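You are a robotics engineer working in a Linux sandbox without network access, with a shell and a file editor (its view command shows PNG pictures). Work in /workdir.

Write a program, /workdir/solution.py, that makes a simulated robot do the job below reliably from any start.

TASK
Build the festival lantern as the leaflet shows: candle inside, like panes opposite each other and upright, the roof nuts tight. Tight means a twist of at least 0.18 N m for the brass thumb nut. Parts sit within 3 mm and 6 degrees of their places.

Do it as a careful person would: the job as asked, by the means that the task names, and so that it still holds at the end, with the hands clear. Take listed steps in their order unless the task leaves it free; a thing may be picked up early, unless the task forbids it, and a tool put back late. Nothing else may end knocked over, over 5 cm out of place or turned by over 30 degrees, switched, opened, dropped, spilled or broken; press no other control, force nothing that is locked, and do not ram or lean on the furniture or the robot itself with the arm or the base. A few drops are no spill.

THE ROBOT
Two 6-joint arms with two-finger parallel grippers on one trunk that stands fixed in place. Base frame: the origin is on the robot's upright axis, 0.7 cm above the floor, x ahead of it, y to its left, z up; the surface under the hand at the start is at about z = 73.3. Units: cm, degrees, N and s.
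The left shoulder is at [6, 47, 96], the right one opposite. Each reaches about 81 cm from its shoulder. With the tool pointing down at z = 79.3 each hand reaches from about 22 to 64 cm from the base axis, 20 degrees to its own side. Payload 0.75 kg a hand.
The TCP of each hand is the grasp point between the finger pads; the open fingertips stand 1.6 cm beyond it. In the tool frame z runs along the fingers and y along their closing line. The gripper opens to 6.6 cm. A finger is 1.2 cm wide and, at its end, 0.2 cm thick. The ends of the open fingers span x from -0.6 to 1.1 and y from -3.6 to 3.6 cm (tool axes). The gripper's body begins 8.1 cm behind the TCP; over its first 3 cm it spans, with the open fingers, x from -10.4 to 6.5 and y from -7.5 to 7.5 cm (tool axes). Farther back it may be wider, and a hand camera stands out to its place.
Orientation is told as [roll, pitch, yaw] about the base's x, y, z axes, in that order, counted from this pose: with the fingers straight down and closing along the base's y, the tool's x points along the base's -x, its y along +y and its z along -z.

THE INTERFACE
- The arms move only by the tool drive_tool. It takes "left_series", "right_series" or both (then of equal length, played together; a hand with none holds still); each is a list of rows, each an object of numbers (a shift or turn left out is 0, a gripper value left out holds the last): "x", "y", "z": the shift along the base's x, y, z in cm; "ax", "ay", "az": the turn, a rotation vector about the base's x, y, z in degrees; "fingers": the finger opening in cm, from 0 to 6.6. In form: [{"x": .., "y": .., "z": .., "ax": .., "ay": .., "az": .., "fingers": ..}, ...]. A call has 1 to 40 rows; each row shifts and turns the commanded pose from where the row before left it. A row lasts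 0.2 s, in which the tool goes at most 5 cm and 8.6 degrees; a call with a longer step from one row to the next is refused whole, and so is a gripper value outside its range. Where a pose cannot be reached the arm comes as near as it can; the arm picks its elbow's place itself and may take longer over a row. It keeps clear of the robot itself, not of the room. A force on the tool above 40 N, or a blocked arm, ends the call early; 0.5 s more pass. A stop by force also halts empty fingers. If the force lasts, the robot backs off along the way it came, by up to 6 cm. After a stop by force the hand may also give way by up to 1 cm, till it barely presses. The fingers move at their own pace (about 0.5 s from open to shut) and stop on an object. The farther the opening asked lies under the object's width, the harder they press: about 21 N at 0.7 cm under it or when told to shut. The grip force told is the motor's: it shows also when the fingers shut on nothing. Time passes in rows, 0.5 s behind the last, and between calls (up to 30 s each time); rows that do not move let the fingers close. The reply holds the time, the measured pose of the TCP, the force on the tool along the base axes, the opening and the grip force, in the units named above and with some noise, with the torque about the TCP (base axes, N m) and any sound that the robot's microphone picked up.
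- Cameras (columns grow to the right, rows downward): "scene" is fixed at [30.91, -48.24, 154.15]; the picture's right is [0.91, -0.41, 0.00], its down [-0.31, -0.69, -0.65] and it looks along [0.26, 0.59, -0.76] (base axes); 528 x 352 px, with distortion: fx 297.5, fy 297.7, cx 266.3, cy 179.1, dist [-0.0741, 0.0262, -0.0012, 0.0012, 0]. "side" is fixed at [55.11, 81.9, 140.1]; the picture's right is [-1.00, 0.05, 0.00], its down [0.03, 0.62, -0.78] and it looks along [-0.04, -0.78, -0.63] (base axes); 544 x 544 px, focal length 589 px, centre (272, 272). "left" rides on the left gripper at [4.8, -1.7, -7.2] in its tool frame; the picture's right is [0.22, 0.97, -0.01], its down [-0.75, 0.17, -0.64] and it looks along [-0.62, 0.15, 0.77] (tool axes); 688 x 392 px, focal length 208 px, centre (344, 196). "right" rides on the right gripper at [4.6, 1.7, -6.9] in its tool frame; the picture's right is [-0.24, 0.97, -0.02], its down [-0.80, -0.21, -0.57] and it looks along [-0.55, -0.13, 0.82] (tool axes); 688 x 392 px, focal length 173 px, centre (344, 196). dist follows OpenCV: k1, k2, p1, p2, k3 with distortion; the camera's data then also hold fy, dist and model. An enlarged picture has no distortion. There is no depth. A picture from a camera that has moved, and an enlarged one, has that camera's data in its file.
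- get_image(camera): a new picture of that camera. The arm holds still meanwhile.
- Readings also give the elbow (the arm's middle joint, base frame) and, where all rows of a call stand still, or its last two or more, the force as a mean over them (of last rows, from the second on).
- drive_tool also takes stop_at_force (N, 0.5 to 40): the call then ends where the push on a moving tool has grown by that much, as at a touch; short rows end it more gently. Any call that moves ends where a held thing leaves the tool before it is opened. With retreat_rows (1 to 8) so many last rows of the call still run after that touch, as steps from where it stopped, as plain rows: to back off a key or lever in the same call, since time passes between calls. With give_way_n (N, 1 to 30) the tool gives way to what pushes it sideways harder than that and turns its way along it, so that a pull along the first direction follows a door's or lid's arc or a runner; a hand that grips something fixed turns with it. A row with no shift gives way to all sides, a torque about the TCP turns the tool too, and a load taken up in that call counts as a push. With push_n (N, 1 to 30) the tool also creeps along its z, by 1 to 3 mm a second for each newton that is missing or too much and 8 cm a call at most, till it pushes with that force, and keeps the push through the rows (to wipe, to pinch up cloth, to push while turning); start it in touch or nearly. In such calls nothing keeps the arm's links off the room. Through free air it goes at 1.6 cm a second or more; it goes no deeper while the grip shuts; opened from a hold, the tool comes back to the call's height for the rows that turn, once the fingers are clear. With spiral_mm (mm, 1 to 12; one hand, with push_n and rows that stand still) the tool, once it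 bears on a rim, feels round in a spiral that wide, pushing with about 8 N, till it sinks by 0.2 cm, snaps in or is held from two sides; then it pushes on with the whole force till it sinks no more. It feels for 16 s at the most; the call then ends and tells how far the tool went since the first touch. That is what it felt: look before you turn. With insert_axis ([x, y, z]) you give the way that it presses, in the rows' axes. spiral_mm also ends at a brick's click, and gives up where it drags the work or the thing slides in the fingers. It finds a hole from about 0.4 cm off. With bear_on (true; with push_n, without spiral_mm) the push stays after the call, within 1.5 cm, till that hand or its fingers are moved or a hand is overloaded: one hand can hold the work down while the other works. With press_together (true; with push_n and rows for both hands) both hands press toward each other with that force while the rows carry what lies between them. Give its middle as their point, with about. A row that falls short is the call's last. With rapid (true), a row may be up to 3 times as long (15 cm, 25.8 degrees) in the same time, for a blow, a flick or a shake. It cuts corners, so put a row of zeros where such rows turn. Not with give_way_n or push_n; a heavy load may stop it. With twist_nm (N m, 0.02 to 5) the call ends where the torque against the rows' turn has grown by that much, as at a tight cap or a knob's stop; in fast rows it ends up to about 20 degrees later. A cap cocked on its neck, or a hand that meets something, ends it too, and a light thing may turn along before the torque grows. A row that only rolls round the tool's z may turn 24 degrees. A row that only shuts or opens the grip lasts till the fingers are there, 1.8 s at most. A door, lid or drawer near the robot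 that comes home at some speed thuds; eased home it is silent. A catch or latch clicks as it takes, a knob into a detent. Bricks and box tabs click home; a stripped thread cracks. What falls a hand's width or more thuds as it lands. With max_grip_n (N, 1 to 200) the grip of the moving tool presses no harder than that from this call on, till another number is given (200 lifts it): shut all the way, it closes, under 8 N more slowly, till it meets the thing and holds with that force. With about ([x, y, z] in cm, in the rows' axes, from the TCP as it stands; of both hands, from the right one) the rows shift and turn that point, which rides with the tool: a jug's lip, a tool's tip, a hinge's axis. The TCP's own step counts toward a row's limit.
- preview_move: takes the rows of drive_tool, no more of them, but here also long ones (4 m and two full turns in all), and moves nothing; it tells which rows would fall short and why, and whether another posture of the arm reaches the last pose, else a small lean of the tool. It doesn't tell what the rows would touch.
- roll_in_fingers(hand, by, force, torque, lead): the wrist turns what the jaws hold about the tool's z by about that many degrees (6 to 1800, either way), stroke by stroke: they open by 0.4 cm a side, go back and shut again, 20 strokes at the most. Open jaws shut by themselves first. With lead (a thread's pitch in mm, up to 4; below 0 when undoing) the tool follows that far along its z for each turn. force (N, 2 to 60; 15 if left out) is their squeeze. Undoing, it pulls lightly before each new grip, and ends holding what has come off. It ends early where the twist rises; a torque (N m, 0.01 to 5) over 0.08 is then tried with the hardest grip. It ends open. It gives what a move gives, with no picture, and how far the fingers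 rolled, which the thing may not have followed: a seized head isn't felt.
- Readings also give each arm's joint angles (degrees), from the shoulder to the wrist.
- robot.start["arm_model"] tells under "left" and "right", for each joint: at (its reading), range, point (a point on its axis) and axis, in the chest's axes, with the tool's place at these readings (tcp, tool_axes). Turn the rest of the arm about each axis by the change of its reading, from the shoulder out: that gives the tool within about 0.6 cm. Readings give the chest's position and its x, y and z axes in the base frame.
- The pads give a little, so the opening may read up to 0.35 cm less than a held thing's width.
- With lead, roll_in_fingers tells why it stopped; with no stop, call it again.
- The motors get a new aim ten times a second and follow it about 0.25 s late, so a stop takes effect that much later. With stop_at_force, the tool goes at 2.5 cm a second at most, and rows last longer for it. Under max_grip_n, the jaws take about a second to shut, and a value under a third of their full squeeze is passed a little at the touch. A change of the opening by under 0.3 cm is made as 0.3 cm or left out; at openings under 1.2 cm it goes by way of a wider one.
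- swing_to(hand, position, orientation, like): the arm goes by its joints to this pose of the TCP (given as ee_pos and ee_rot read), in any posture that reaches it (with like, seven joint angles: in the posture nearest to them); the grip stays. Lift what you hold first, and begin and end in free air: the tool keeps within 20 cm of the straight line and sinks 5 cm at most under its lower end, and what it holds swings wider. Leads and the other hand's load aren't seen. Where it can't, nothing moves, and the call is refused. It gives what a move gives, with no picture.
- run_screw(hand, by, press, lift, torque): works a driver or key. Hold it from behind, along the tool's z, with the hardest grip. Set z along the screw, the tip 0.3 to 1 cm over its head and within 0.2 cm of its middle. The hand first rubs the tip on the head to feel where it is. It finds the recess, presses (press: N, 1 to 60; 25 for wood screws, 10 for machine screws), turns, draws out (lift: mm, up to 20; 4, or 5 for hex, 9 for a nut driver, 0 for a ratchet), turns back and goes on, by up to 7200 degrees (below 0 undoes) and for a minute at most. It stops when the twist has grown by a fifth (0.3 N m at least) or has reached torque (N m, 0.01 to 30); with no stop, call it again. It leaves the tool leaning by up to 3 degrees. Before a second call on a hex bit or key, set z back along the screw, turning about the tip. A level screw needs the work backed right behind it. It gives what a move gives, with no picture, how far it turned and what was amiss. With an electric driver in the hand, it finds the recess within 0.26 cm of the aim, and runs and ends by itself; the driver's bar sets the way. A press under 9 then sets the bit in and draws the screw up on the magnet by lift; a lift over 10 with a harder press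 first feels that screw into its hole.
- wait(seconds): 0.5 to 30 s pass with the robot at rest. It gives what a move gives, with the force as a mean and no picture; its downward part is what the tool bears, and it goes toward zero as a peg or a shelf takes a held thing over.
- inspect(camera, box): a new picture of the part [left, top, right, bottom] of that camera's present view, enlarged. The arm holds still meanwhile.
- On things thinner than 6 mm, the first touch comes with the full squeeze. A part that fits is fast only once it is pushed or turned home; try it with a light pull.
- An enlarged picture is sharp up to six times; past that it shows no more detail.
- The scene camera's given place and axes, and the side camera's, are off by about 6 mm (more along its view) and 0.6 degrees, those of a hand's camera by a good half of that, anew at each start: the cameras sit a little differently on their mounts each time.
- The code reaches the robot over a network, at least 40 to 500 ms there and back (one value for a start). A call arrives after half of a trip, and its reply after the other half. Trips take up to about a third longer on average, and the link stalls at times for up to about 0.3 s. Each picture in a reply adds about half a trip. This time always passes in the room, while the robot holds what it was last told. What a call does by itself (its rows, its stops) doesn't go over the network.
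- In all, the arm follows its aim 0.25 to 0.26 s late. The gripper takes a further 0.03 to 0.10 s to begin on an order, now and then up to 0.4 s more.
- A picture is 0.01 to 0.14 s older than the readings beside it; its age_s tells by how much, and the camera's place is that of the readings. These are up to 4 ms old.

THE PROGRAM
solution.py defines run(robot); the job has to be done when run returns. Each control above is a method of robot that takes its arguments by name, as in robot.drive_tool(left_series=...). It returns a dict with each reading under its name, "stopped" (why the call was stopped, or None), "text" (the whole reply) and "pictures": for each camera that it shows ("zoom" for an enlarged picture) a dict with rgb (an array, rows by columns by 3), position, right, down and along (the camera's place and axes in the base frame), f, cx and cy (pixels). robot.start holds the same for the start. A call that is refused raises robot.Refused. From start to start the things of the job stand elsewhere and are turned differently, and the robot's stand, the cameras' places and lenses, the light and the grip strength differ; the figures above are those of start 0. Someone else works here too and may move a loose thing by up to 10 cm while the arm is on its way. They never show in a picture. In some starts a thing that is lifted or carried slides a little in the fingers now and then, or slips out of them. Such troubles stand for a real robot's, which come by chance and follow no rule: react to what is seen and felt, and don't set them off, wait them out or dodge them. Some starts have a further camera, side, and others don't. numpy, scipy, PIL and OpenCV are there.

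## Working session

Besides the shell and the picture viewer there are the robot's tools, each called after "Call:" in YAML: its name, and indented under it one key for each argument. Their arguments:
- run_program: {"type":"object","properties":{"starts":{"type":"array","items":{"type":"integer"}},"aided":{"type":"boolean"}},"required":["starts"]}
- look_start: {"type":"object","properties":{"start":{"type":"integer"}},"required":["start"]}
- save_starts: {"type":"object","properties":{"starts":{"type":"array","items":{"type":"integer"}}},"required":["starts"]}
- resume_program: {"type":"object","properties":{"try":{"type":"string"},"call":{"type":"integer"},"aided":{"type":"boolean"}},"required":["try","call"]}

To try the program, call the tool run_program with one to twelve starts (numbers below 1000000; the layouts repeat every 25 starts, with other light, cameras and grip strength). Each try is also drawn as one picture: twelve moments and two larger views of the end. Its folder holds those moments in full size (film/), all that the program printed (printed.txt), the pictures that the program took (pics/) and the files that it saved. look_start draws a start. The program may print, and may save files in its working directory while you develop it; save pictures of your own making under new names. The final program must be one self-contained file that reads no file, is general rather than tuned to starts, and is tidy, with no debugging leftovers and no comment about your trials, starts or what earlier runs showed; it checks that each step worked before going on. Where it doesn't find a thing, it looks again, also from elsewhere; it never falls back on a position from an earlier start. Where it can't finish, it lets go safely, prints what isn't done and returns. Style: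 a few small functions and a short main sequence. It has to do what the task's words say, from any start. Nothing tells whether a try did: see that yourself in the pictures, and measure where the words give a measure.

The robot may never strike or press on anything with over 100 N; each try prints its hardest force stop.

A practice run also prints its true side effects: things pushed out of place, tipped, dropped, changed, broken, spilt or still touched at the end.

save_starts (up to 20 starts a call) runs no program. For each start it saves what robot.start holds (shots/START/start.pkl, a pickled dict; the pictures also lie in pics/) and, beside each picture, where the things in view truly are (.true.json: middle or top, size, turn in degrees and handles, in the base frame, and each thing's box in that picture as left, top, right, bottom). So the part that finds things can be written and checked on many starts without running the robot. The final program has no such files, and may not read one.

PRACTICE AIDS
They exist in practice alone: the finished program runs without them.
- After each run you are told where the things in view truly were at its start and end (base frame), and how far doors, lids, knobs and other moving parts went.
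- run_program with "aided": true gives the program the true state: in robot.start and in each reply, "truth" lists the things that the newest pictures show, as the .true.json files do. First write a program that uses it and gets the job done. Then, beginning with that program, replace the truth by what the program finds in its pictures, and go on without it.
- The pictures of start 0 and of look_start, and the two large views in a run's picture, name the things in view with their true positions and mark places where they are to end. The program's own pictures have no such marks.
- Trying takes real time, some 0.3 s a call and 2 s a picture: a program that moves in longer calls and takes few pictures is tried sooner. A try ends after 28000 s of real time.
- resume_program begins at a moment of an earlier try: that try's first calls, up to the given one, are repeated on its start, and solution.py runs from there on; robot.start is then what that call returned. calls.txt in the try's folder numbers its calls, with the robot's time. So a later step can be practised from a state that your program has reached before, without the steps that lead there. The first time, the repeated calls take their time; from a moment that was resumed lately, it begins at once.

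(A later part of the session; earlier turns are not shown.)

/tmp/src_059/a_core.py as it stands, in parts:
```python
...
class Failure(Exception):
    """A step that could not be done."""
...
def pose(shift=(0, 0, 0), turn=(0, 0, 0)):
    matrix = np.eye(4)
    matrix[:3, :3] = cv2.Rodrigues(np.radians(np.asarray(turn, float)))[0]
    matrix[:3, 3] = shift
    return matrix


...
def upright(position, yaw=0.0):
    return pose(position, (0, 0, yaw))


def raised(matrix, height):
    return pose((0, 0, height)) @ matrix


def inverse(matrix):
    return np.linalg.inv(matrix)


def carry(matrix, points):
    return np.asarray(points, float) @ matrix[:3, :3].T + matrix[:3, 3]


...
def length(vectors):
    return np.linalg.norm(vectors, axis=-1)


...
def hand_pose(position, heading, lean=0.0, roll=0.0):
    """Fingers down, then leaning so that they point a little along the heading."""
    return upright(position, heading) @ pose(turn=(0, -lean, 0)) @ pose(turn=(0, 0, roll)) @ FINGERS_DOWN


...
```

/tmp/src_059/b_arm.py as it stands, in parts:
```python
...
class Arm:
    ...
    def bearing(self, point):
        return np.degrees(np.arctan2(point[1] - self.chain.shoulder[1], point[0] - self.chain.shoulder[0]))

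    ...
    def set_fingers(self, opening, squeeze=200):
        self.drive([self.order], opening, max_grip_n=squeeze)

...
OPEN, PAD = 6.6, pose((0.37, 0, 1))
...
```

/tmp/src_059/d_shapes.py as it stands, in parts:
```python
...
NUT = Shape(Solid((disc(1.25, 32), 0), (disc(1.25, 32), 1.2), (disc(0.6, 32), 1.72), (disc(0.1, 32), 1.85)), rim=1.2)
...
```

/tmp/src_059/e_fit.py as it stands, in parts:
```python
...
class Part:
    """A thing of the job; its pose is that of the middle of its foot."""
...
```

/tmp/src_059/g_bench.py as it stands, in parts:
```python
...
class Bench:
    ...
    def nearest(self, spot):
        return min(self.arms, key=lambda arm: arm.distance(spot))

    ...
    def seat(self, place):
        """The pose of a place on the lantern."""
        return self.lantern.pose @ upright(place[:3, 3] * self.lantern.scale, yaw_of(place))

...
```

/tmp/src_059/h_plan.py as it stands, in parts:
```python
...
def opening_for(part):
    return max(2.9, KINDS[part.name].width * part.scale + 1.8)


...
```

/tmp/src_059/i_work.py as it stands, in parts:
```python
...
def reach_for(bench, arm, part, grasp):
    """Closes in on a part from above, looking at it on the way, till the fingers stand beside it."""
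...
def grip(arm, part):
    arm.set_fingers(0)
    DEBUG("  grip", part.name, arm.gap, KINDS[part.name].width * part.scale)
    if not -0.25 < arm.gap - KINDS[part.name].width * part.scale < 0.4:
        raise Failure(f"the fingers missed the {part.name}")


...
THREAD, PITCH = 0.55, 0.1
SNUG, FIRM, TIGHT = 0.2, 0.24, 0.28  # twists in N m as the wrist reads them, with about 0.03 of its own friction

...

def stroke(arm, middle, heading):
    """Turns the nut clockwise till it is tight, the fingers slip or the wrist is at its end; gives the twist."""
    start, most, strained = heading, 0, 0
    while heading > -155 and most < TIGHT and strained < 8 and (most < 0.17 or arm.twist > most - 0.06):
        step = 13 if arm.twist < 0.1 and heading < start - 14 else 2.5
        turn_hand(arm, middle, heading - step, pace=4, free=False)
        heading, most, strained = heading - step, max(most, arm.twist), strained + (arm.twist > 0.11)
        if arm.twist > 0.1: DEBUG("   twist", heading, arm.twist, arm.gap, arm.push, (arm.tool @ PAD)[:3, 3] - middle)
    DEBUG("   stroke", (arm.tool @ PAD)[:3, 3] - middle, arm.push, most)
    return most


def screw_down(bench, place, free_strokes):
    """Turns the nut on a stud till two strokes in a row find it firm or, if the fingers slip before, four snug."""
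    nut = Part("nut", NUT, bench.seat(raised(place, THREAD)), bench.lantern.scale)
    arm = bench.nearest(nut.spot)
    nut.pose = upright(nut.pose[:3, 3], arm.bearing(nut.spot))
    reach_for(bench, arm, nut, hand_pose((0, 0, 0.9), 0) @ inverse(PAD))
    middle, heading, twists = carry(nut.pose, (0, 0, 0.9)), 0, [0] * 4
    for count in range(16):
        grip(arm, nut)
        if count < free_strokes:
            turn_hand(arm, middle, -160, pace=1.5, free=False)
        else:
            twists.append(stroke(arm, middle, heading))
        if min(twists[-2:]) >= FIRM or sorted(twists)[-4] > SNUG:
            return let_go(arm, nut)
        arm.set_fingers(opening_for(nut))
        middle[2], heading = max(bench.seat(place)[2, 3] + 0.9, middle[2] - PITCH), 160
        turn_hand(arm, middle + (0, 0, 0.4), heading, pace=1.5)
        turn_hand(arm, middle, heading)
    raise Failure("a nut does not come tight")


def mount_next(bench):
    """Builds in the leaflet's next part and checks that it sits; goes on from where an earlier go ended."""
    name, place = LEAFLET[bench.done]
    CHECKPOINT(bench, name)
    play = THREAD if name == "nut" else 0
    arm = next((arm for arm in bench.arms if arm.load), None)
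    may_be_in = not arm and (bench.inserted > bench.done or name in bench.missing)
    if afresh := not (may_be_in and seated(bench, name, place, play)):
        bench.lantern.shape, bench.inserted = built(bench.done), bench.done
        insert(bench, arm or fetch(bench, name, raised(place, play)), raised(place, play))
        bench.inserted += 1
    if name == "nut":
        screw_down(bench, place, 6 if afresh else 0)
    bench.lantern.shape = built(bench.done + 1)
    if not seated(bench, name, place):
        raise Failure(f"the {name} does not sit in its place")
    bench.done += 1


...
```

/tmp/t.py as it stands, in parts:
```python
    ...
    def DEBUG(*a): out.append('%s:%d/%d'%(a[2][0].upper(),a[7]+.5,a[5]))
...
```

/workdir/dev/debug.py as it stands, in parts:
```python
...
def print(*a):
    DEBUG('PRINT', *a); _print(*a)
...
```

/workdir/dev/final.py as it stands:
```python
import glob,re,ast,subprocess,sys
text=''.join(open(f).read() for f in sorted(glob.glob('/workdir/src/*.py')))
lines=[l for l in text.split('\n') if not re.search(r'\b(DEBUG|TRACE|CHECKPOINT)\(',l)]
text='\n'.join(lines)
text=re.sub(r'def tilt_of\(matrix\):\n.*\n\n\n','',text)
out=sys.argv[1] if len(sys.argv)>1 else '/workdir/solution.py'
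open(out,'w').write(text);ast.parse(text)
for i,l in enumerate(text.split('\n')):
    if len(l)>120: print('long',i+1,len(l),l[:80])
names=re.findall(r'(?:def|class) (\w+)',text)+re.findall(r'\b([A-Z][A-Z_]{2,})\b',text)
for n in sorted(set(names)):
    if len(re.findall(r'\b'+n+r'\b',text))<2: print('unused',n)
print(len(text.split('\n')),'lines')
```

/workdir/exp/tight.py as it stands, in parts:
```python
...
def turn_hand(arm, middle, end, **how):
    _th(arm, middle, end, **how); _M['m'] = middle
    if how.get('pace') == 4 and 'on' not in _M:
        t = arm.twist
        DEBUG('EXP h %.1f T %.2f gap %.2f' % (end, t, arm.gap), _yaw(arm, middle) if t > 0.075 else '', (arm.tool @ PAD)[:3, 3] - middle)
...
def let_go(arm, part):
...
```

```bash
cd /workdir; grep -E "^EXP|stroke" runs/061_start78/debug.txt | grep -E "\(|stroke|var" | cut -c1-260
```

```text
EXP h 150.0 T 0.08 gap 2.17 (89.0, -35.0) [ 0.04 -0.15  0.47]
EXP h 80.0 T 0.08 gap 2.17 (18.0, -34.0) [-0.07 -0.05  0.44]
   stroke [ 0.08 -0.06  0.35] 2.10 0.08
   stroke [ 0.06  0.05 -0.08] 0.30 0.07
EXP h 54.0 T 0.12 gap 2.17 (51.0, -34.0) [0.08 0.15 0.22]
EXP h 51.5 T 0.11 gap 2.17 (48.0, -34.0) [0.09 0.15 0.23]
EXP h 49.0 T 0.20 gap 2.17 (46.0, -35.0) [0.09 0.15 0.23]
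EXP h 46.5 T 0.17 gap 2.17 (44.0, -35.0) [0.1  0.15 0.22]
EXP h 44.0 T 0.17 gap 2.17 (42.0, -35.0) [0.11 0.11 0.22]
EXP h 41.5 T 0.21 gap 2.17 (40.0, -35.0) [0.11 0.11 0.23]
EXP h 39.0 T 0.22 gap 2.17 (38.0, -35.0) [0.11 0.11 0.23]
EXP h 36.5 T 0.19 gap 2.20 (38.0, -35.0) [0.13 0.1  0.24]
EXP h 34.0 T 0.14 gap 2.20 (38.0, -35.0) [0.11 0.12 0.23]
   stroke [0.11 0.12 0.23] 1.20 0.22
EXP h 157.5 T 0.14 gap 2.20 (38.0, -35.0) [0.05 0.01 0.13]
EXP h 155.0 T 0.14 gap 2.20 (38.0, -35.0) [0.04 0.01 0.14]
EXP h 152.5 T 0.18 gap 2.20 (38.0, -35.0) [ 0.05 -0.    0.13]
EXP h 150.0 T 0.12 gap 2.23 (38.0, -35.0) [ 0.04 -0.01  0.12]
   stroke [ 0.04 -0.01  0.12] 0.40 0.18
EXP h 157.5 T 0.23 gap 2.20 (38.0, -35.0) [ 0.06 -0.03  0.15]
EXP h 155.0 T 0.15 gap 2.20 (38.0, -35.0) [ 0.05 -0.03  0.15]
   stroke [ 0.05 -0.03  0.15] -0.30 0.23
EXP h 157.5 T 0.19 gap 2.20 (38.0, -35.0) [ 0.03 -0.07  0.15]
EXP h 155.0 T 0.15 gap 2.20 (38.0, -35.0) [ 0.02 -0.08  0.14]
EXP h 152.5 T 0.11 gap 2.20 (38.0, -35.0) [ 0.   -0.05  0.15]
   stroke [ 0.   -0.05  0.15] 0.50 0.19
EXP h 157.5 T 0.24 gap 2.17 (38.0, -35.0) [ 0.   -0.05  0.1 ]
EXP h 155.0 T 0.25 gap 2.20 (37.0, -35.0) [-0.01 -0.02  0.09]
EXP h 152.5 T 0.16 gap 2.20 (37.0, -35.0) [-0.02  0.    0.11]
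   stroke [-0.02  0.    0.11] -2.80 0.25
EXP h 157.5 T 0.22 gap 2.17 (37.0, -35.0) [-0.01 -0.02  0.23]
EXP h 155.0 T 0.17 gap 2.20 (37.0, -35.0) [ 0.   -0.05  0.21]
EXP h 152.5 T 0.10 gap 2.23 (37.0, -35.0) [ 0.02 -0.03  0.17]
   stroke [ 0.02 -0.03  0.17] 8.90 0.22
EXP accepted (37.0, -35.0)
EXP var same 160 0 0 [17, 18, 15, 14, 7, 9, 10, 2, 2, 9, 11, 20, 21, 17] [17, 20, 20, 23, 23, 20, 20, 20, 17, 17, 17, 17, 17, 20] [-0.03  0.14 -0.04] [ 0.03 -0.04  0.09] (36.0, -36.0)
EXP var h60 60 0 0 [11, 14, 6, 8, 2, 5, 10, 19, 25, 22, 19, 20, 12, 6] [23, 20, 20, 20, 17, 17, 17, 17, 17, 20, 20, 23, 23, 20] [-0.01  0.06  0.05] [0.09 0.01 0.02] (36.0, -35.0)
EXP var h-40 -40 0 0 [3, 9, 12, 21, 25, 17, 21, 17, 15, 9, 10, 5, 3, 3] [17, 17, 17, 17, 17, 20, 20, 20, 23, 20, 20, 20, 17, 17] [-0.   -0.06  0.07] [-0.04 -0.07  0.05] (35.0, -35.0)
EXP var h-110 -110 0 0 [28, 18, 20, 14, 18, 14, 7, 6, 4, 4, 10, 18, 21, 23] [17, 20, 20, 20, 23, 23, 20, 20, 17, 17, 17, 17, 17, 20] [-0.07 -0.01  0.08] [0.09 0.05 0.02] (35.0, -35.0)
EXP var low 160 0 -0.30 [21, 19, 12, 17, 12, 12, 11, 5, 6, 9, 10, 14, 25, 32] [17, 20, 20, 20, 23, 23, 20, 20, 20, 17, 17, 17, 17, 17] [ 0.09 -0.09 -0.04] [ 0.01 -0.06 -0.1 ] (34.0, -35.0)
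EXP var high 160 0 0.30 [17, 22, 19, 19, 14, 15, 8, 7, 4, 2, 3, 15, 19, 25] [17, 17, 17, 20, 20, 20, 20, 20, 17, 17, 15, 15, 17, 17] [ 0.08 -0.02  0.45] [ 0.   -0.11  0.45] (34.0, -35.0)
EXP var x+ 160 0.25 0 [18, 24, 23, 16, 18, 12, 7, 10, 7, 2, 3, 9, 20, 20] [17, 17, 20, 20, 20, 23, 20, 20, 20, 17, 17, 15, 15, 17] [0.02 0.09 0.07] [0.15 0.33 0.1 ] (33.0, -36.0)
EXP var x- 160 -0.25 0 [17, 25, 22, 23, 22, 21, 3, 7, 13, 18, 18, 12] [15, 17, 17, 17, 20, 20, 15, 15, 15, 12, 12, 12] [ 0.12 -0.35  0.47] [-0.57 -1.36  0.91] (36.0, -33.0)
EXP var fast 20 0 0 [] [] [ 0.54 -0.31  1.12] [ 0.29 -0.71  0.78] (35.0, -33.0)
```

```bash
cd /workdir && python3 - <<'EOF'
exec(open('/workdir/dev/ed.py').read())
s=open('/workdir/src/i_work.py').read()
a=s.index('def stroke('); b=s.index('def mount_next(')
s=s[:a]+'''def stroke(arm, middle, heading):
    """Turns the nut clockwise; gives the highest twist.

    It ends when the nut is tight, the fingers slip round it or creep off it, or the wrist is at its end.
    """
    start, end, most = heading, -155, 0
    while heading > end and most < TIGHT and (most < FIRM or arm.twist > most - 0.06):
        if most < BEARING:
            pads, end = arm.tool @ PAD, max(-155, heading - 40)
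        elif length((arm.tool @ PAD - pads)[:3, 3]) > 0.3:
            break
        heading -= 13 if most < BEARING and heading < start - 19 else 2.5
        turn_hand(arm, middle, heading, pace=4, free=False)
        most = max(most, arm.twist)
        if arm.twist > 0.1: DEBUG("   twist", heading, arm.twist, arm.gap, arm.push, (arm.tool @ PAD)[:3, 3] - middle)
    DEBUG("   stroke", (arm.tool @ PAD)[:3, 3] - middle, arm.push, most)
    return most


def screw_down(bench, place, free_strokes):
    """Turns the nut that sits on a stud till two strokes have found it tight, or more in which the fingers slipped."""
    nut = Part("nut", NUT, bench.seat(raised(place, THREAD)), bench.lantern.scale)
    arm = bench.nearest(nut.spot)
    nut.pose = upright(nut.pose[:3, 3], arm.bearing(nut.spot))
    reach_for(bench, arm, nut, hand_pose((0, 0, 0.9), 0) @ inverse(PAD))
    middle, heading, proof = carry(nut.pose, (0, 0, 0.9)), 0, 0
    for count in range(18):
        grip(arm, nut)
        if count < free_strokes:
            turn_hand(arm, middle, -160, pace=1.5, free=False)
        elif (proof := proof + np.interp(stroke(arm, middle, heading), (SNUG, TIGHT), (0, 1))) >= 2:
            return let_go(arm, nut)
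        arm.set_fingers(opening_for(nut))
        middle[2], heading = max(bench.seat(place)[2, 3] + 0.9, middle[2] - PITCH), 160
        turn_hand(arm, middle + (0, 0, 0.4), heading, pace=1.5)
        turn_hand(arm, middle, heading)
    raise Failure("a nut does not come tight")


'''+s[b:]
s=s.replace('''SNUG, FIRM, TIGHT = 0.2, 0.24, 0.28  # twists in N m as the wrist reads them, with about 0.03 of its own friction''','''BEARING, SNUG, FIRM, TIGHT = 0.11, 0.18, 0.24, 0.28  # N m as the wrist reads them, with about 0.03 of its own friction''')
open('/workdir/src/i_work.py','w').write(s)
EOF
sed -i "s/^VARIANTS = .*/VARIANTS = [('h60', 60, 0, 0), ('h-40', -40, 0, 0), ('low', 160, 0, -0.3), ('fast', 20, 0, 0), ('fast', 100, 0, 0)]/" exp/tight.py; EXP=exp/tight.py python3 dev/resume.py 059_start78 10 1
```

```text
built
try 059_start78 call 659
```

Call:
resume_program:
  try: "059_start78"
  call: 659
  aided: true

```text
start 78: the program ran to its end; ended at 2014 s after 383 calls; force stops 0; side effects: none; picture: runs/062_start78/film.png
truly, at the start (base frame, cm): lantern base middle [62.3, 12.4, 81.9], turned -50.0 degrees; grooved post middle [48.2, 40.6, 81.1], turned -100.0 degrees; grooved post middle [55.7, 43.0, 81.1], turned -82.0 degrees; grooved post middle [60.2, 41.2, 81.1], turned -176.0 degrees; grooved post middle [64.4, 40.5, 81.1], turned -75.0 degrees; red lantern pane middle [47.8, 31.7, 81.1], turned -94.0 degrees; yellow lantern pane middle [58.9, 30.9, 81.1], turned -94.0 degrees; red lantern pane middle [53.3, 31.3, 81.1], turned -94.0 degrees; yellow lantern pane middle [64.4, 30.5, 81.1], turned -94.0 degrees; battery candle middle [67.1, -27.3, 78.3], turned 102.0 degrees; lantern roof middle [65.9, -16.1, 77.7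], turned -73.0 degrees; brass thumb nut middle [39.4, 5.6, 75.7], turned 49.0 degrees; brass thumb nut middle [45.1, -13.4, 75.7], turned 113.0 degrees; brass thumb nut middle [52.0, -12.1, 75.7], turned 71.0 degrees; brass thumb nut middle [52.3, -27.2, 75.7], turned 131.0 degrees; white melon seed dish middle [42.2, -37.0, 76.7], turned -41.0 degrees
truly, at the end (base frame, cm): lantern base middle [29.4, 3.3, 81.9], turned -35.0 degrees; grooved post middle [36.5, 4.5, 82.2], turned -125.0 degrees; grooved post middle [28.1, 10.4, 82.2], turned -125.0 degrees; grooved post middle [22.3, 2.1, 82.2], turned 145.0 degrees; grooved post middle [30.6, -3.8, 82.2], turned -35.0 degrees; red lantern pane middle [33.6, 0.4, 82.2], turned -125.0 degrees; yellow lantern pane middle [26.5, -0.9, 82.2], turned -35.0 degrees; red lantern pane middle [25.2, 6.1, 82.2], turned -125.0 degrees; yellow lantern pane middle [32.3, 7.4, 82.2], turned -35.0 degrees; lantern roof middle [29.4, 3.4, 90.3], turned -35.0 degrees; brass thumb nut middle [36.5, 4.6, 89.0], turned 37.0 degrees; brass thumb nut middle [45.1, -13.4, 75.7], turned 113.0 degrees; brass thumb nut middle [52.0, -12.1, 75.7], turned 71.0 degrees; brass thumb nut middle [52.3, -27.2, 75.7], turned 131.0 degrees; white melon seed dish middle [42.2, -37.0, 76.7], turned -41.0 degrees; yellow walnut dish middle [48.4, -48.2, 76.7], turned 171.0 degrees
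```

```bash
cd /workdir; grep -E "^EXP|stroke" runs/062_start78/debug.txt | grep -E "\(|stroke|var" | sed 's/EXP //' | cut -c1-230 | tail -62
```

```text
h 101.0 T 0.08 gap 2.20 (42.0, -35.0) [-0.   -0.09  0.21]
   stroke [0.11 0.02 0.14] 0.00 0.08
   stroke [ 0.16 -0.1   0.08] -0.10 0.07
h 36.0 T 0.11 gap 2.17 (62.0, -34.0) [0.06 0.08 0.15]
h 31.0 T 0.09 gap 2.17 (57.0, -35.0) [0.05 0.04 0.13]
h 28.5 T 0.12 gap 2.17 (54.0, -35.0) [0.06 0.03 0.1 ]
h 26.0 T 0.10 gap 2.17 (52.0, -35.0) [0.07 0.04 0.11]
h 23.5 T 0.13 gap 2.17 (50.0, -35.0) [ 0.09 -0.    0.13]
h 21.0 T 0.15 gap 2.17 (48.0, -35.0) [ 0.09 -0.    0.13]
h 18.5 T 0.17 gap 2.17 (45.0, -35.0) [0.08 0.01 0.12]
h 16.0 T 0.22 gap 2.17 (44.0, -35.0) [0.08 0.02 0.13]
h 13.5 T 0.23 gap 2.17 (42.0, -35.0) [0.07 0.02 0.13]
h 11.0 T 0.22 gap 2.20 (41.0, -35.0) [0.09 0.02 0.11]
h 8.5 T 0.18 gap 2.20 (41.0, -35.0) [0.09 0.02 0.12]
   stroke [0.09 0.02 0.12] -0.30 0.23
h 157.5 T 0.19 gap 2.20 (41.0, -35.0) [ 0.1  -0.12  0.18]
h 155.0 T 0.10 gap 2.23 (41.0, -35.0) [ 0.08 -0.05  0.19]
h 152.5 T 0.14 gap 2.23 (41.0, -35.0) [ 0.07 -0.02  0.19]
h 150.0 T 0.11 gap 2.20 (41.0, -35.0) [ 0.08 -0.05  0.18]
h 147.5 T 0.09 gap 2.20 (41.0, -35.0) [ 0.07 -0.04  0.18]
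h 140.0 T 0.13 gap 2.17 (41.0, -35.0) [ 0.04 -0.04  0.19]
h 137.5 T 0.13 gap 2.17 (41.0, -35.0) [ 0.03 -0.04  0.19]
h 135.0 T 0.20 gap 2.17 (41.0, -35.0) [ 0.03 -0.06  0.19]
h 132.5 T 0.22 gap 2.17 (41.0, -35.0) [ 0.03 -0.07  0.16]
h 130.0 T 0.20 gap 2.20 (40.0, -35.0) [ 0.01 -0.06  0.17]
h 127.5 T 0.16 gap 2.20 (40.0, -35.0) [ 0.01 -0.08  0.18]
h 125.0 T 0.19 gap 2.20 (40.0, -35.0) [-0.01 -0.08  0.19]
h 122.5 T 0.11 gap 2.23 (40.0, -35.0) [-0.03 -0.13  0.19]
h 120.0 T 0.10 gap 2.20 (40.0, -35.0) [-0.04 -0.11  0.18]
   stroke [-0.04 -0.11  0.18] 2.00 0.22
h 157.5 T 0.20 gap 2.20 (40.0, -34.0) [-0.02  0.05  0.06]
h 155.0 T 0.17 gap 2.20 (40.0, -34.0) [-0.01  0.02  0.06]
h 152.5 T 0.12 gap 2.23 (40.0, -34.0) [-0.01  0.02  0.06]
h 150.0 T 0.09 gap 2.20 (40.0, -34.0) [-0.01 -0.03  0.07]
h 147.5 T 0.10 gap 2.20 (40.0, -34.0) [-0.01 -0.03  0.06]
h 137.5 T 0.12 gap 2.17 (40.0, -34.0) [-0.05 -0.08  0.08]
h 135.0 T 0.14 gap 2.17 (40.0, -34.0) [-0.06 -0.07  0.06]
h 132.5 T 0.23 gap 2.17 (40.0, -34.0) [-0.06 -0.07  0.09]
h 130.0 T 0.18 gap 2.17 (40.0, -34.0) [-0.07 -0.1   0.08]
h 127.5 T 0.19 gap 2.20 (40.0, -34.0) [-0.09 -0.11  0.08]
h 125.0 T 0.16 gap 2.20 (40.0, -34.0) [-0.1  -0.11  0.09]
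h 122.5 T 0.10 gap 2.23 (40.0, -34.0) [-0.09 -0.1   0.07]
h 120.0 T 0.11 gap 2.23 (40.0, -34.0) [-0.1  -0.11  0.09]
   stroke [-0.1  -0.11  0.09] -0.10 0.23
h 157.5 T 0.14 gap 2.20 (40.0, -34.0) [ 0.01 -0.07  0.21]
h 155.0 T 0.19 gap 2.20 (39.0, -34.0) [ 0.01 -0.04  0.21]
h 152.5 T 0.13 gap 2.23 (39.0, -34.0) [ 0.01 -0.07  0.2 ]
h 150.0 T 0.13 gap 2.23 (39.0, -35.0) [-0.   -0.07  0.21]
h 147.5 T 0.14 gap 2.20 (39.0, -35.0) [-0.01 -0.05  0.21]
h 145.0 T 0.10 gap 2.20 (39.0, -35.0) [-0.02 -0.03  0.22]
h 135.0 T 0.15 gap 2.17 (39.0, -35.0) [-0.02 -0.09  0.22]
h 132.5 T 0.19 gap 2.17 (39.0, -35.0) [-0.03 -0.1   0.21]
h 130.0 T 0.26 gap 2.17 (39.0, -35.0) [-0.04 -0.11  0.2 ]
h 127.5 T 0.17 gap 2.20 (39.0, -35.0) [-0.04 -0.11  0.2 ]
   stroke [-0.04 -0.11  0.2 ] -0.80 0.26
accepted (39.0, -35.0)
var h60 60 0 0 [11, 13, 5, 2, 3, 10, 21, 23, 21, 18, 12, 11, 10, 14] [20, 20, 20, 17, 17, 17, 17, 17, 20, 20, 20, 23, 20, 20] [ 0.15 -0.02  0.23] [0.03 0.   0.12] (38.0, -35.0)
var h-40 -40 0 0 [8, 12, 16, 22, 22, 14, 15, 10, 11, 7, 7, 1, 1, 9] [17, 17, 17, 17, 20, 20, 20, 23, 20, 20, 20, 17, 17, 17] [0.03 0.1  0.  ] [0.11 0.11 0.  ] (38.0, -35.0)
var low 160 0 -0.30 [18, 16, 20, 13, 13, 8, 9, 0, 9, 13, 19, 24, 23, 20] [20, 20, 20, 23, 20, 20, 20, 17, 17, 17, 17, 17, 20, 20] [ 0.01 -0.03 -0.39] [-0.06 -0.1  -0.3 ] (37.0, -35.0)
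var fast 20 0 0 [] [] [-0.01  0.1  -0.06] [-0.    0.18 -0.  ] (37.0, -35.0)
var fast 100 0 0 [] [] [-0.1  -0.05 -0.15] [0.01 0.01 0.22] (37.0, -35.0)
```

```bash
cd /workdir && cat > /tmp/ins.py <<'EOF'
import sys,re
for r in sys.argv[2:]:
    print('--',r);last=None;name=None
    for l in open(f'/workdir/runs/{r}/debug.txt'):
        if l.startswith(('== step','  seen','PRINT')) and last and sys.argv[1] in name: print('      ->',last.strip()[:70]);last=None
        if l.startswith('== step'): name=l;last=None
        if not name or sys.argv[1] not in name: continue
        if l.startswith('plan'): print(re.sub(r'\s+',' ',l)[:170])
        if l.startswith('  measure') and 'base' not in l: m=re.sub(r'\s+',' ',l.split(']')[0])
        if l.startswith('  measure base'): mb=re.sub(r'\s+',' ',l.split(']')[0])[14:]
        if l.startswith('  seen'): print('  ',m[9:],'] base',mb,']',re.sub(r'\s+',' ',l))
        if l.startswith(('   down','  slack')): last=l
EOF
python3 /tmp/ins.py pane 059_start92 059_start93 059_start91
```

```text
-- 059_start92
plan red pane left [49.65 22.39] cost 6.01 lean 0.00 [-27.81 39.03 74.81 -4.43 67.8 70.81] [-54.73 23.17 100.14 -4.19 57.81 -65.08] 
   red pane 0.69 [-0.03 0.08 -0.03 0.06 -0.47 -1.11 ] base 0.59 [ 0.03 -0.06 -0.02 -0.28 -0.09 0.04 ]  seen [-0.02 0.14 13.4 0.23 -0.4 -1.24] 
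      -> down 11.88 [ 0.23 -0.09 12.03] 7.40
   red pane 0.64 [-0.26 0.01 -0. 0.14 1.69 -0.08 ] base 0.59 [-0.02 0. 0.01 -0.26 -0.1 -0.  ]  seen [-0.18 -0.02 13.15 -0.22 1.54 -0.05] 
      -> down 11.88 [ 0.16 -0.14 12.15] 6.40
   red pane 0.66 [-0. -0.02 -0. 0.02 0.19 0.08 ] base 0.58 [-0.01 -0.01 0. -0.23 -0.06 0.04 ]  seen [-0.06 -0.08 13.43 -0.05 0.2 0.27] 
      -> down 11.88 [ 0.07 -0.14 12.16] 6.30
   red pane 0.66 [ 0.05 0.04 -0. -0.02 -0.11 0.  ] base 0.58 [ 0.03 0.02 -0. -0.26 -0.07 -0.03 ]  seen [-0.04 -0.05 13.37 -0.07 -0.11 0.08] 
      -> down 11.88 [ 0.19 -0.14 12.04] 6.20
   red pane 0.67 [-0.15 0.02 0.01 -0.14 1.03 -0.03 ] base 0.59 [-0.01 0.01 -0.01 -0.26 -0.08 0.01 ]  seen [-0.04 0.02 13.4 -0.32 1. 0.05] 
      -> down 11.88 [ 0.13 -0.03 12.03] 7.40
   red pane 0.66 [-0.23 0.01 0.01 0.11 1.52 -0.05 ] base 0.57 [-0.01 0.01 -0.01 -0.24 -0.04 -0.01 ]  seen [-0.52 -0.02 13.2 0.05 1.67 0.06] 
      -> down 11.88 [ 0.07 -0.2  12.15] 7.70
   red pane 0.67 [ 0.03 -0.03 -0. 0.02 -0.24 -0.03 ] base 0.59 [ 0.01 -0.04 0.01 -0.29 -0.1 -0.05 ]  seen [ 0.21 -0.14 13.26 -0. -0.36 -0.09] 
      -> down -0.33 [-0.   -0.13 -0.01] 9.10
plan red pane left [55.84 21.71] cost 43.59 lean 5.00 [-27.08 55.1 40.74 0.13 88.41 70.77] [-57.83 42.77 61.31 -8.99 78.7 -67.17] 
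   red pane 0.62 [ 0.03 0.01 0.07 -0.08 0.51 0.29 ] base 0.57 [-0.02 0.02 0.04 -0.26 -0.09 0.05 ]  seen [ 0.11 -0.05 13.28 0.21 -0.46 0.22] 
      -> down -0.63 [ 0.04 -0.18  0.02] 13.70
plan yellow pane left [59.58 20.61] cost 18.60 lean 10.00 [ -20.85 61.35 32.73 -13.91 84.2 -114.72] [-65.89 36.33 77.77 -1.89 76.85 12.95] 
   yellow pane 0.62 [ 0.04 0.03 0.8 -0.36 -0.38 -0.37 ] base 0.52 [-0.03 0.02 -0.04 -0.12 -0.08 -0.07 ]  seen [-0.04 0.01 14.18 0.61 -0.38 -0.29] 
      -> down -0.33 [ 0.07 -0.08  0.09] 6.00
plan yellow pane left [68.46 20.02] cost 156.93 lean 10.00 [ -18.49 71.36 11.14 -14.37 97.96 -101.88] [-53.57 42.27 62.78 0.02 85.22 25.18] 
plan yellow pane left [60.56 23.53] cost 14.44 lean 5.00 [ -19.58 64.43 26.23 -9.17 89.77 -101.08] [-52.74 40.14 70.08 -1.97 75.61 26.25] 
   yellow pane 0.63 [ 0.05 -0.05 0.46 0.14 -0.1 -0.07 ] base 0.51 [-0.03 0.03 -0.08 -0.06 -0.01 0.25 ]  seen [-0.04 -0.21 13.75 -0.03 0. -0.33] 
      -> down -0.33 [ 0.14 -0.09  0.12] 5.20
-- 059_start93
plan red pane left [55.54 25.26] cost 5.87 lean 0.00 [-23.03 44.72 63.8 -2.2 70.71 66.46] [-62.31 25.65 95.23 -1.95 58.63 75.47] 
   red pane 0.64 [-0.01 -0.01 -0.04 -0.6 -0.26 0.03 ] base 0.59 [ 0.03 0. -0.06 -0.3 -0.2 -0.06 ]  seen [-0.02 -0.09 12.27 -0.11 -0.55 0.01] 
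      -> down -0.32 [-0.08 -0.11 -0.07] 5.70
plan red pane left [49.58 25.05] cost 6.41 lean 0.00 [-25.79 34.87 81.17 -2.77 64.17 63.24] [-59.12 44.65 60.97 -2.09 73.82 78.8 ] 
   red pane 0.65 [-0.03 -0.02 0.18 0.73 0.08 0.8  ] base 0.56 [ 0.02 -0. -0. -0.28 -0.22 0.03 ]  seen [-0.08 0.1 12.38 -0.46 -0.5 0.93] 
      -> down 10.69 [-0.14 -0.3  10.82] 9.90
   red pane 0.64 [-0.33 -0.08 -0.04 -0.59 2.87 0.26 ] base 0.56 [-0.03 0.01 0.01 -0.27 -0.23 -0.01 ]  seen [ 0.18 0.31 11.96 2.28 -1.62 0.02] 
      -> down 10.69 [-0.04 -0.12 10.88] 9.80
   red pane 0.59 [-0.15 0.12 0.07 0.52 2.02 -1.34 ] base 0.55 [ 0.02 0.02 -0.01 -0.23 -0.21 -0.04 ]  seen [ 0.22 -0.04 12.35 0.81 -2.05 -1.17] 
      -> down -0.32 [-0.05  0.09  0.14] 7.30
plan yellow pane left [61.38 25.51] cost 3.67 lean 0.00 [-20.47 61.66 31.03 -2.28 86.79 68.34] [-65.71 37.65 74.03 -2.08 67.86 -17.59] 
   yellow pane 0.71 [ 0.04 0.03 0.14 -0.45 0.39 -0.13 ] base 0.51 [-0.02 -0.05 0.01 -0.34 -0.16 0.  ]  seen [-0.07 -0.09 12.44 -0.12 -0.65 -0.03] 
      -> down -0.32 [ 0.   -0.15  0.04] 11.50
plan yellow pane left [66.82 25.61] cost 64.93 lean 20.00 [ -11.63 73.05 11.15 -22.03 91.36 -104.39] [-52.94 48.89 55.54 -4.49 94.94 -4.87] 
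plan yellow pane left [61.69 27.36] cost 3.06 lean 0.00 [-18.61 60.36 33.08 -2.44 86.3 70.68] [-53.84 33.1 82.09 -2.39 64.46 -6.15] 
   yellow pane 0.60 [-0.15 -0. 0.58 0.28 -0.75 -0.42 ] base 0.55 [ 0.07 -0.02 -0.09 -0.22 -0.27 -0.39 ]  seen [-0.1 -0.04 12.92 -0.33 -0.39 0.06] 
      -> down 10.69 [ 0.09 -0.24 11.01] 8.40
   yellow pane 0.59 [-0. 0.05 -0.02 0.73 0.08 0.01 ] base 0.54 [ 0. -0.01 0.01 -0.24 -0.27 0.04 ]  seen [ 0.08 0.02 12.23 0.48 -0.5 -0.09] 
      -> down -0.32 [-0.05 -0.02  0.06] 9.90
-- 059_start91
plan red pane left [54.08 33.9 ] cost 6.35 lean 0.00 [-15.86 36.48 78.53 0.13 64.04 75.38] [-65.47 25.95 94.94 0.7 56.98 57.52] 
   red pane 0.73 [ 0.14 0.13 0.02 0.14 -0.21 0.79 ] base 0.61 [ 0. 0.02 -0.03 -0.3 -0.12 -0.09 ]  seen [-0.03 0.16 12.24 0.12 0.02 0.72] 
      -> down 10.40 [-0.23 -0.31 10.73] 7.60
   red pane 0.68 [ 0.37 -0.16 0.09 -0.8 -3.38 -0.2  ] base 0.61 [ 0. -0.01 -0. -0.31 -0.1 0.01 ]  seen [ 0.23 0.26 12.39 2.51 -2.62 -0.38] 
      -> down -0.31 [-0.06 -0.05 -0.01] 10.50
plan red pane left [66.33 33.41] cost 20.77 lean 0.00 [-13.5 71.46 11.05 0.77 93.37 78.22] [-59.75 43.37 63.65 0.6 70.83 63.47] 
   red pane 0.63 [-0.63 -0.02 0.62 0.1 0.36 -0.01 ] base 0.58 [ 0.02 0.01 -0.02 -0.24 -0.07 -0.02 ]  seen [ 0.37 0.54 12.84 0.48 -0.3 -0.03] 
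      -> down -0.31 [ 0.   -0.19  0.07] 7.90
plan yellow pane left [59.84 33.54] cost 6.02 lean 0.00 [-14.57 49.13 55.06 0.1 75.29 76.08] [-67.05 39.05 71.67 0.66 67.17 -33.75] 
   yellow pane 0.71 [ 0.01 -0.05 0.08 -0.17 0.08 0.08 ] base 0.56 [-0.01 -0.02 -0.03 -0.28 -0.05 0.05 ]  seen [ 0.03 0. 12.37 -0.09 0. 0.22] 
      -> down -0.31 [ 0.01 -0.16  0.03] 8.10
plan yellow pane left [49.03 34.15] cost 8.12 lean 0.00 [-17.92 25.19 98.65 1.31 51.5 72.31] [-55.94 30.54 87.01 0.59 60.35 -22.74] 
   yellow pane 0.66 [-0.05 0.07 0.05 0.15 0.01 -0.03 ] base 0.54 [ 0.01 -0.02 0.03 -0.22 -0.17 -0.03 ]  seen [ 0.01 0.05 12.2 -0.1 -0.02 -0.07] 
      -> down 10.77 [ 0.09 -0.15 11.06] 9.10
   yellow pane 0.66 [ 0.03 -0. 0.04 0.08 -0.13 -0.11 ] base 0.57 [-0.03 -0.03 0.02 -0.32 -0.14 -0.01 ]  seen [-0.03 -0.08 12.36 0.03 -0.04 -0.07] 
      -> down -0.01 [0.02 0.04 0.09] 8.10
```

```bash
cd /workdir && python3 dev/final.py && rm -rf /tmp/src_063 && cp -r src /tmp/src_063 && cp solution.py /tmp/final_063.py && python3 -c "import solution" && (python3 -m pyflakes solution.py 2>/dev/null; grep -n -i -E "debug|trace|checkpoint|pickle|open\(|truth" solution.py); sed -n '/^# -* calib/,/^# -* shapes/p' solution.py | head -80
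```

```text
unused INTER_CUBIC
unused run
1438 lines
# ---------------------------------------------------------------- calibration

# How far an arm's joint zeros (6), its camera's seat (shift 3, turn 3) and its place (3) may be off.
CALIBRATION_SPREAD = np.tile([0.8, 0.4, 0.6, 3, 2, 6, 0.35, 0.35, 0.4, 0.3, 0.3, 0.01, 0.4, 0.4, 0.4], 2)


def landmarks(view):
    """Rays through the distinctive spots of a picture, and what each spot looks like."""
    grey = cv2.cvtColor(view.rgb, cv2.COLOR_RGB2GRAY)
    grey = cv2.resize(cv2.convertScaleAbs(grey, alpha=130 / np.percentile(grey, 70)), None, fx=2, fy=2,
                      interpolation=cv2.INTER_CUBIC)
    spots, looks = cv2.SIFT_create(1500, contrastThreshold=0.015).detectAndCompute(grey, None)
    pixels = (np.array([spot.pt for spot in spots]) + 0.25) / 2
    rays = np.c_[(pixels - view.centre) / view.focal, np.ones(len(pixels))]
    free = ~behind_fingers(view, carry(view.camera, rays * 30))
    return unit(rays[free]), np.sqrt(looks / looks.sum(1, keepdims=True))[free]


def like_spots(first, second):
    """The index pairs of the spots that look clearly most alike in two pictures."""
    distance = 1 - first @ second.T
    best, runner_up = np.partition(distance, 1, axis=1)[:, :2].T
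    a, b = np.arange(len(first)), distance.argmin(1)
    return np.c_[a, b][(best < 0.55 * runner_up) & (distance.argmin(0)[b] == a)]


def calibrate(arms, views):
    """Finds the joints' zeros and the cameras' seats that make the rays of all pictures meet."""
    rays, looks = zip(*map(landmarks, views))
    counts = [len(bundle) for bundle in rays]
    rays, owner, first = np.concatenate(rays), np.repeat(range(len(views)), counts), np.cumsum([0, *counts])
    pairs = np.concatenate([like_spots(looks[i], looks[j]) + first[[i, j]]
                            for i, j in itertools.combinations(range(len(views)), 2)])

    def lines(x, spots):
        for arm, errors in zip(arms, x.reshape(2, -1)):
            arm.correct(errors)
        for view in views:
            view.camera = view.arm.camera(view.angles)
        cameras = np.array([view.camera for view in views])[owner[spots]]
        return cameras[:, :3, 3], np.einsum("nij,nj->ni", cameras[:, :3, :3], rays[spots])

    def pair_misses(x):
        (eye_a, a), (eye_b, b) = lines(x, pairs[:, 0]), lines(x, pairs[:, 1])
        plane_a, plane_b = np.cross(eye_a - eye_b, a), np.cross(eye_a - eye_b, b)
        return np.degrees((plane_a * b).sum(1) / length(np.c_[plane_a, plane_b]))

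    def meeting(x):
        eyes, ways = lines(x, spots)
        across = np.eye(3) - ways[:, None] * ways[:, :, None]
        points = np.linalg.solve((members @ across.reshape(-1, 9)).reshape(-1, 3, 3) + 1e-9 * np.eye(3),
                                 (members @ np.einsum("nij,nj->ni", across, eyes))[..., None])[track, :, 0]
        return points, np.degrees(unit(points - eyes) - ways)

    x = np.zeros(len(CALIBRATION_SPREAD))
    for tolerance in np.geomspace(6, 0.1, 12):
        misses, jacobian = slopes(pair_misses, x)
        x = fit_step(x, misses, jacobian, 0.2 / (tolerance ** 2 + misses ** 2), CALIBRATION_SPREAD)
    for tolerance in (0.6, 0.4, 0.25, 0.15, 0.1, 0.1, 0.1, 0.1):
        spots, links = np.unique(pairs[np.abs(pair_misses(x)) < 0.25], return_inverse=True)
        graph = sparse.coo_array((np.ones(len(links)), links.T), shape=(len(spots),) * 2)
        track = sparse.csgraph.connected_components(graph, directed=False)[1]
        members = sparse.csr_array((np.ones(len(track)), (track, range(len(track)))))
        misses, jacobian = slopes(lambda x: meeting(x)[1].ravel(), x)
        worst = ndimage.maximum(length(misses.reshape(-1, 3)), track, track)
        weights = (tolerance / (tolerance ** 2 + worst ** 2 / 4)) ** 2
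        x = fit_step(x, misses, jacobian, np.repeat(weights, 3), CALIBRATION_SPREAD)


# ---------------------------------------------------------------- shapes
```

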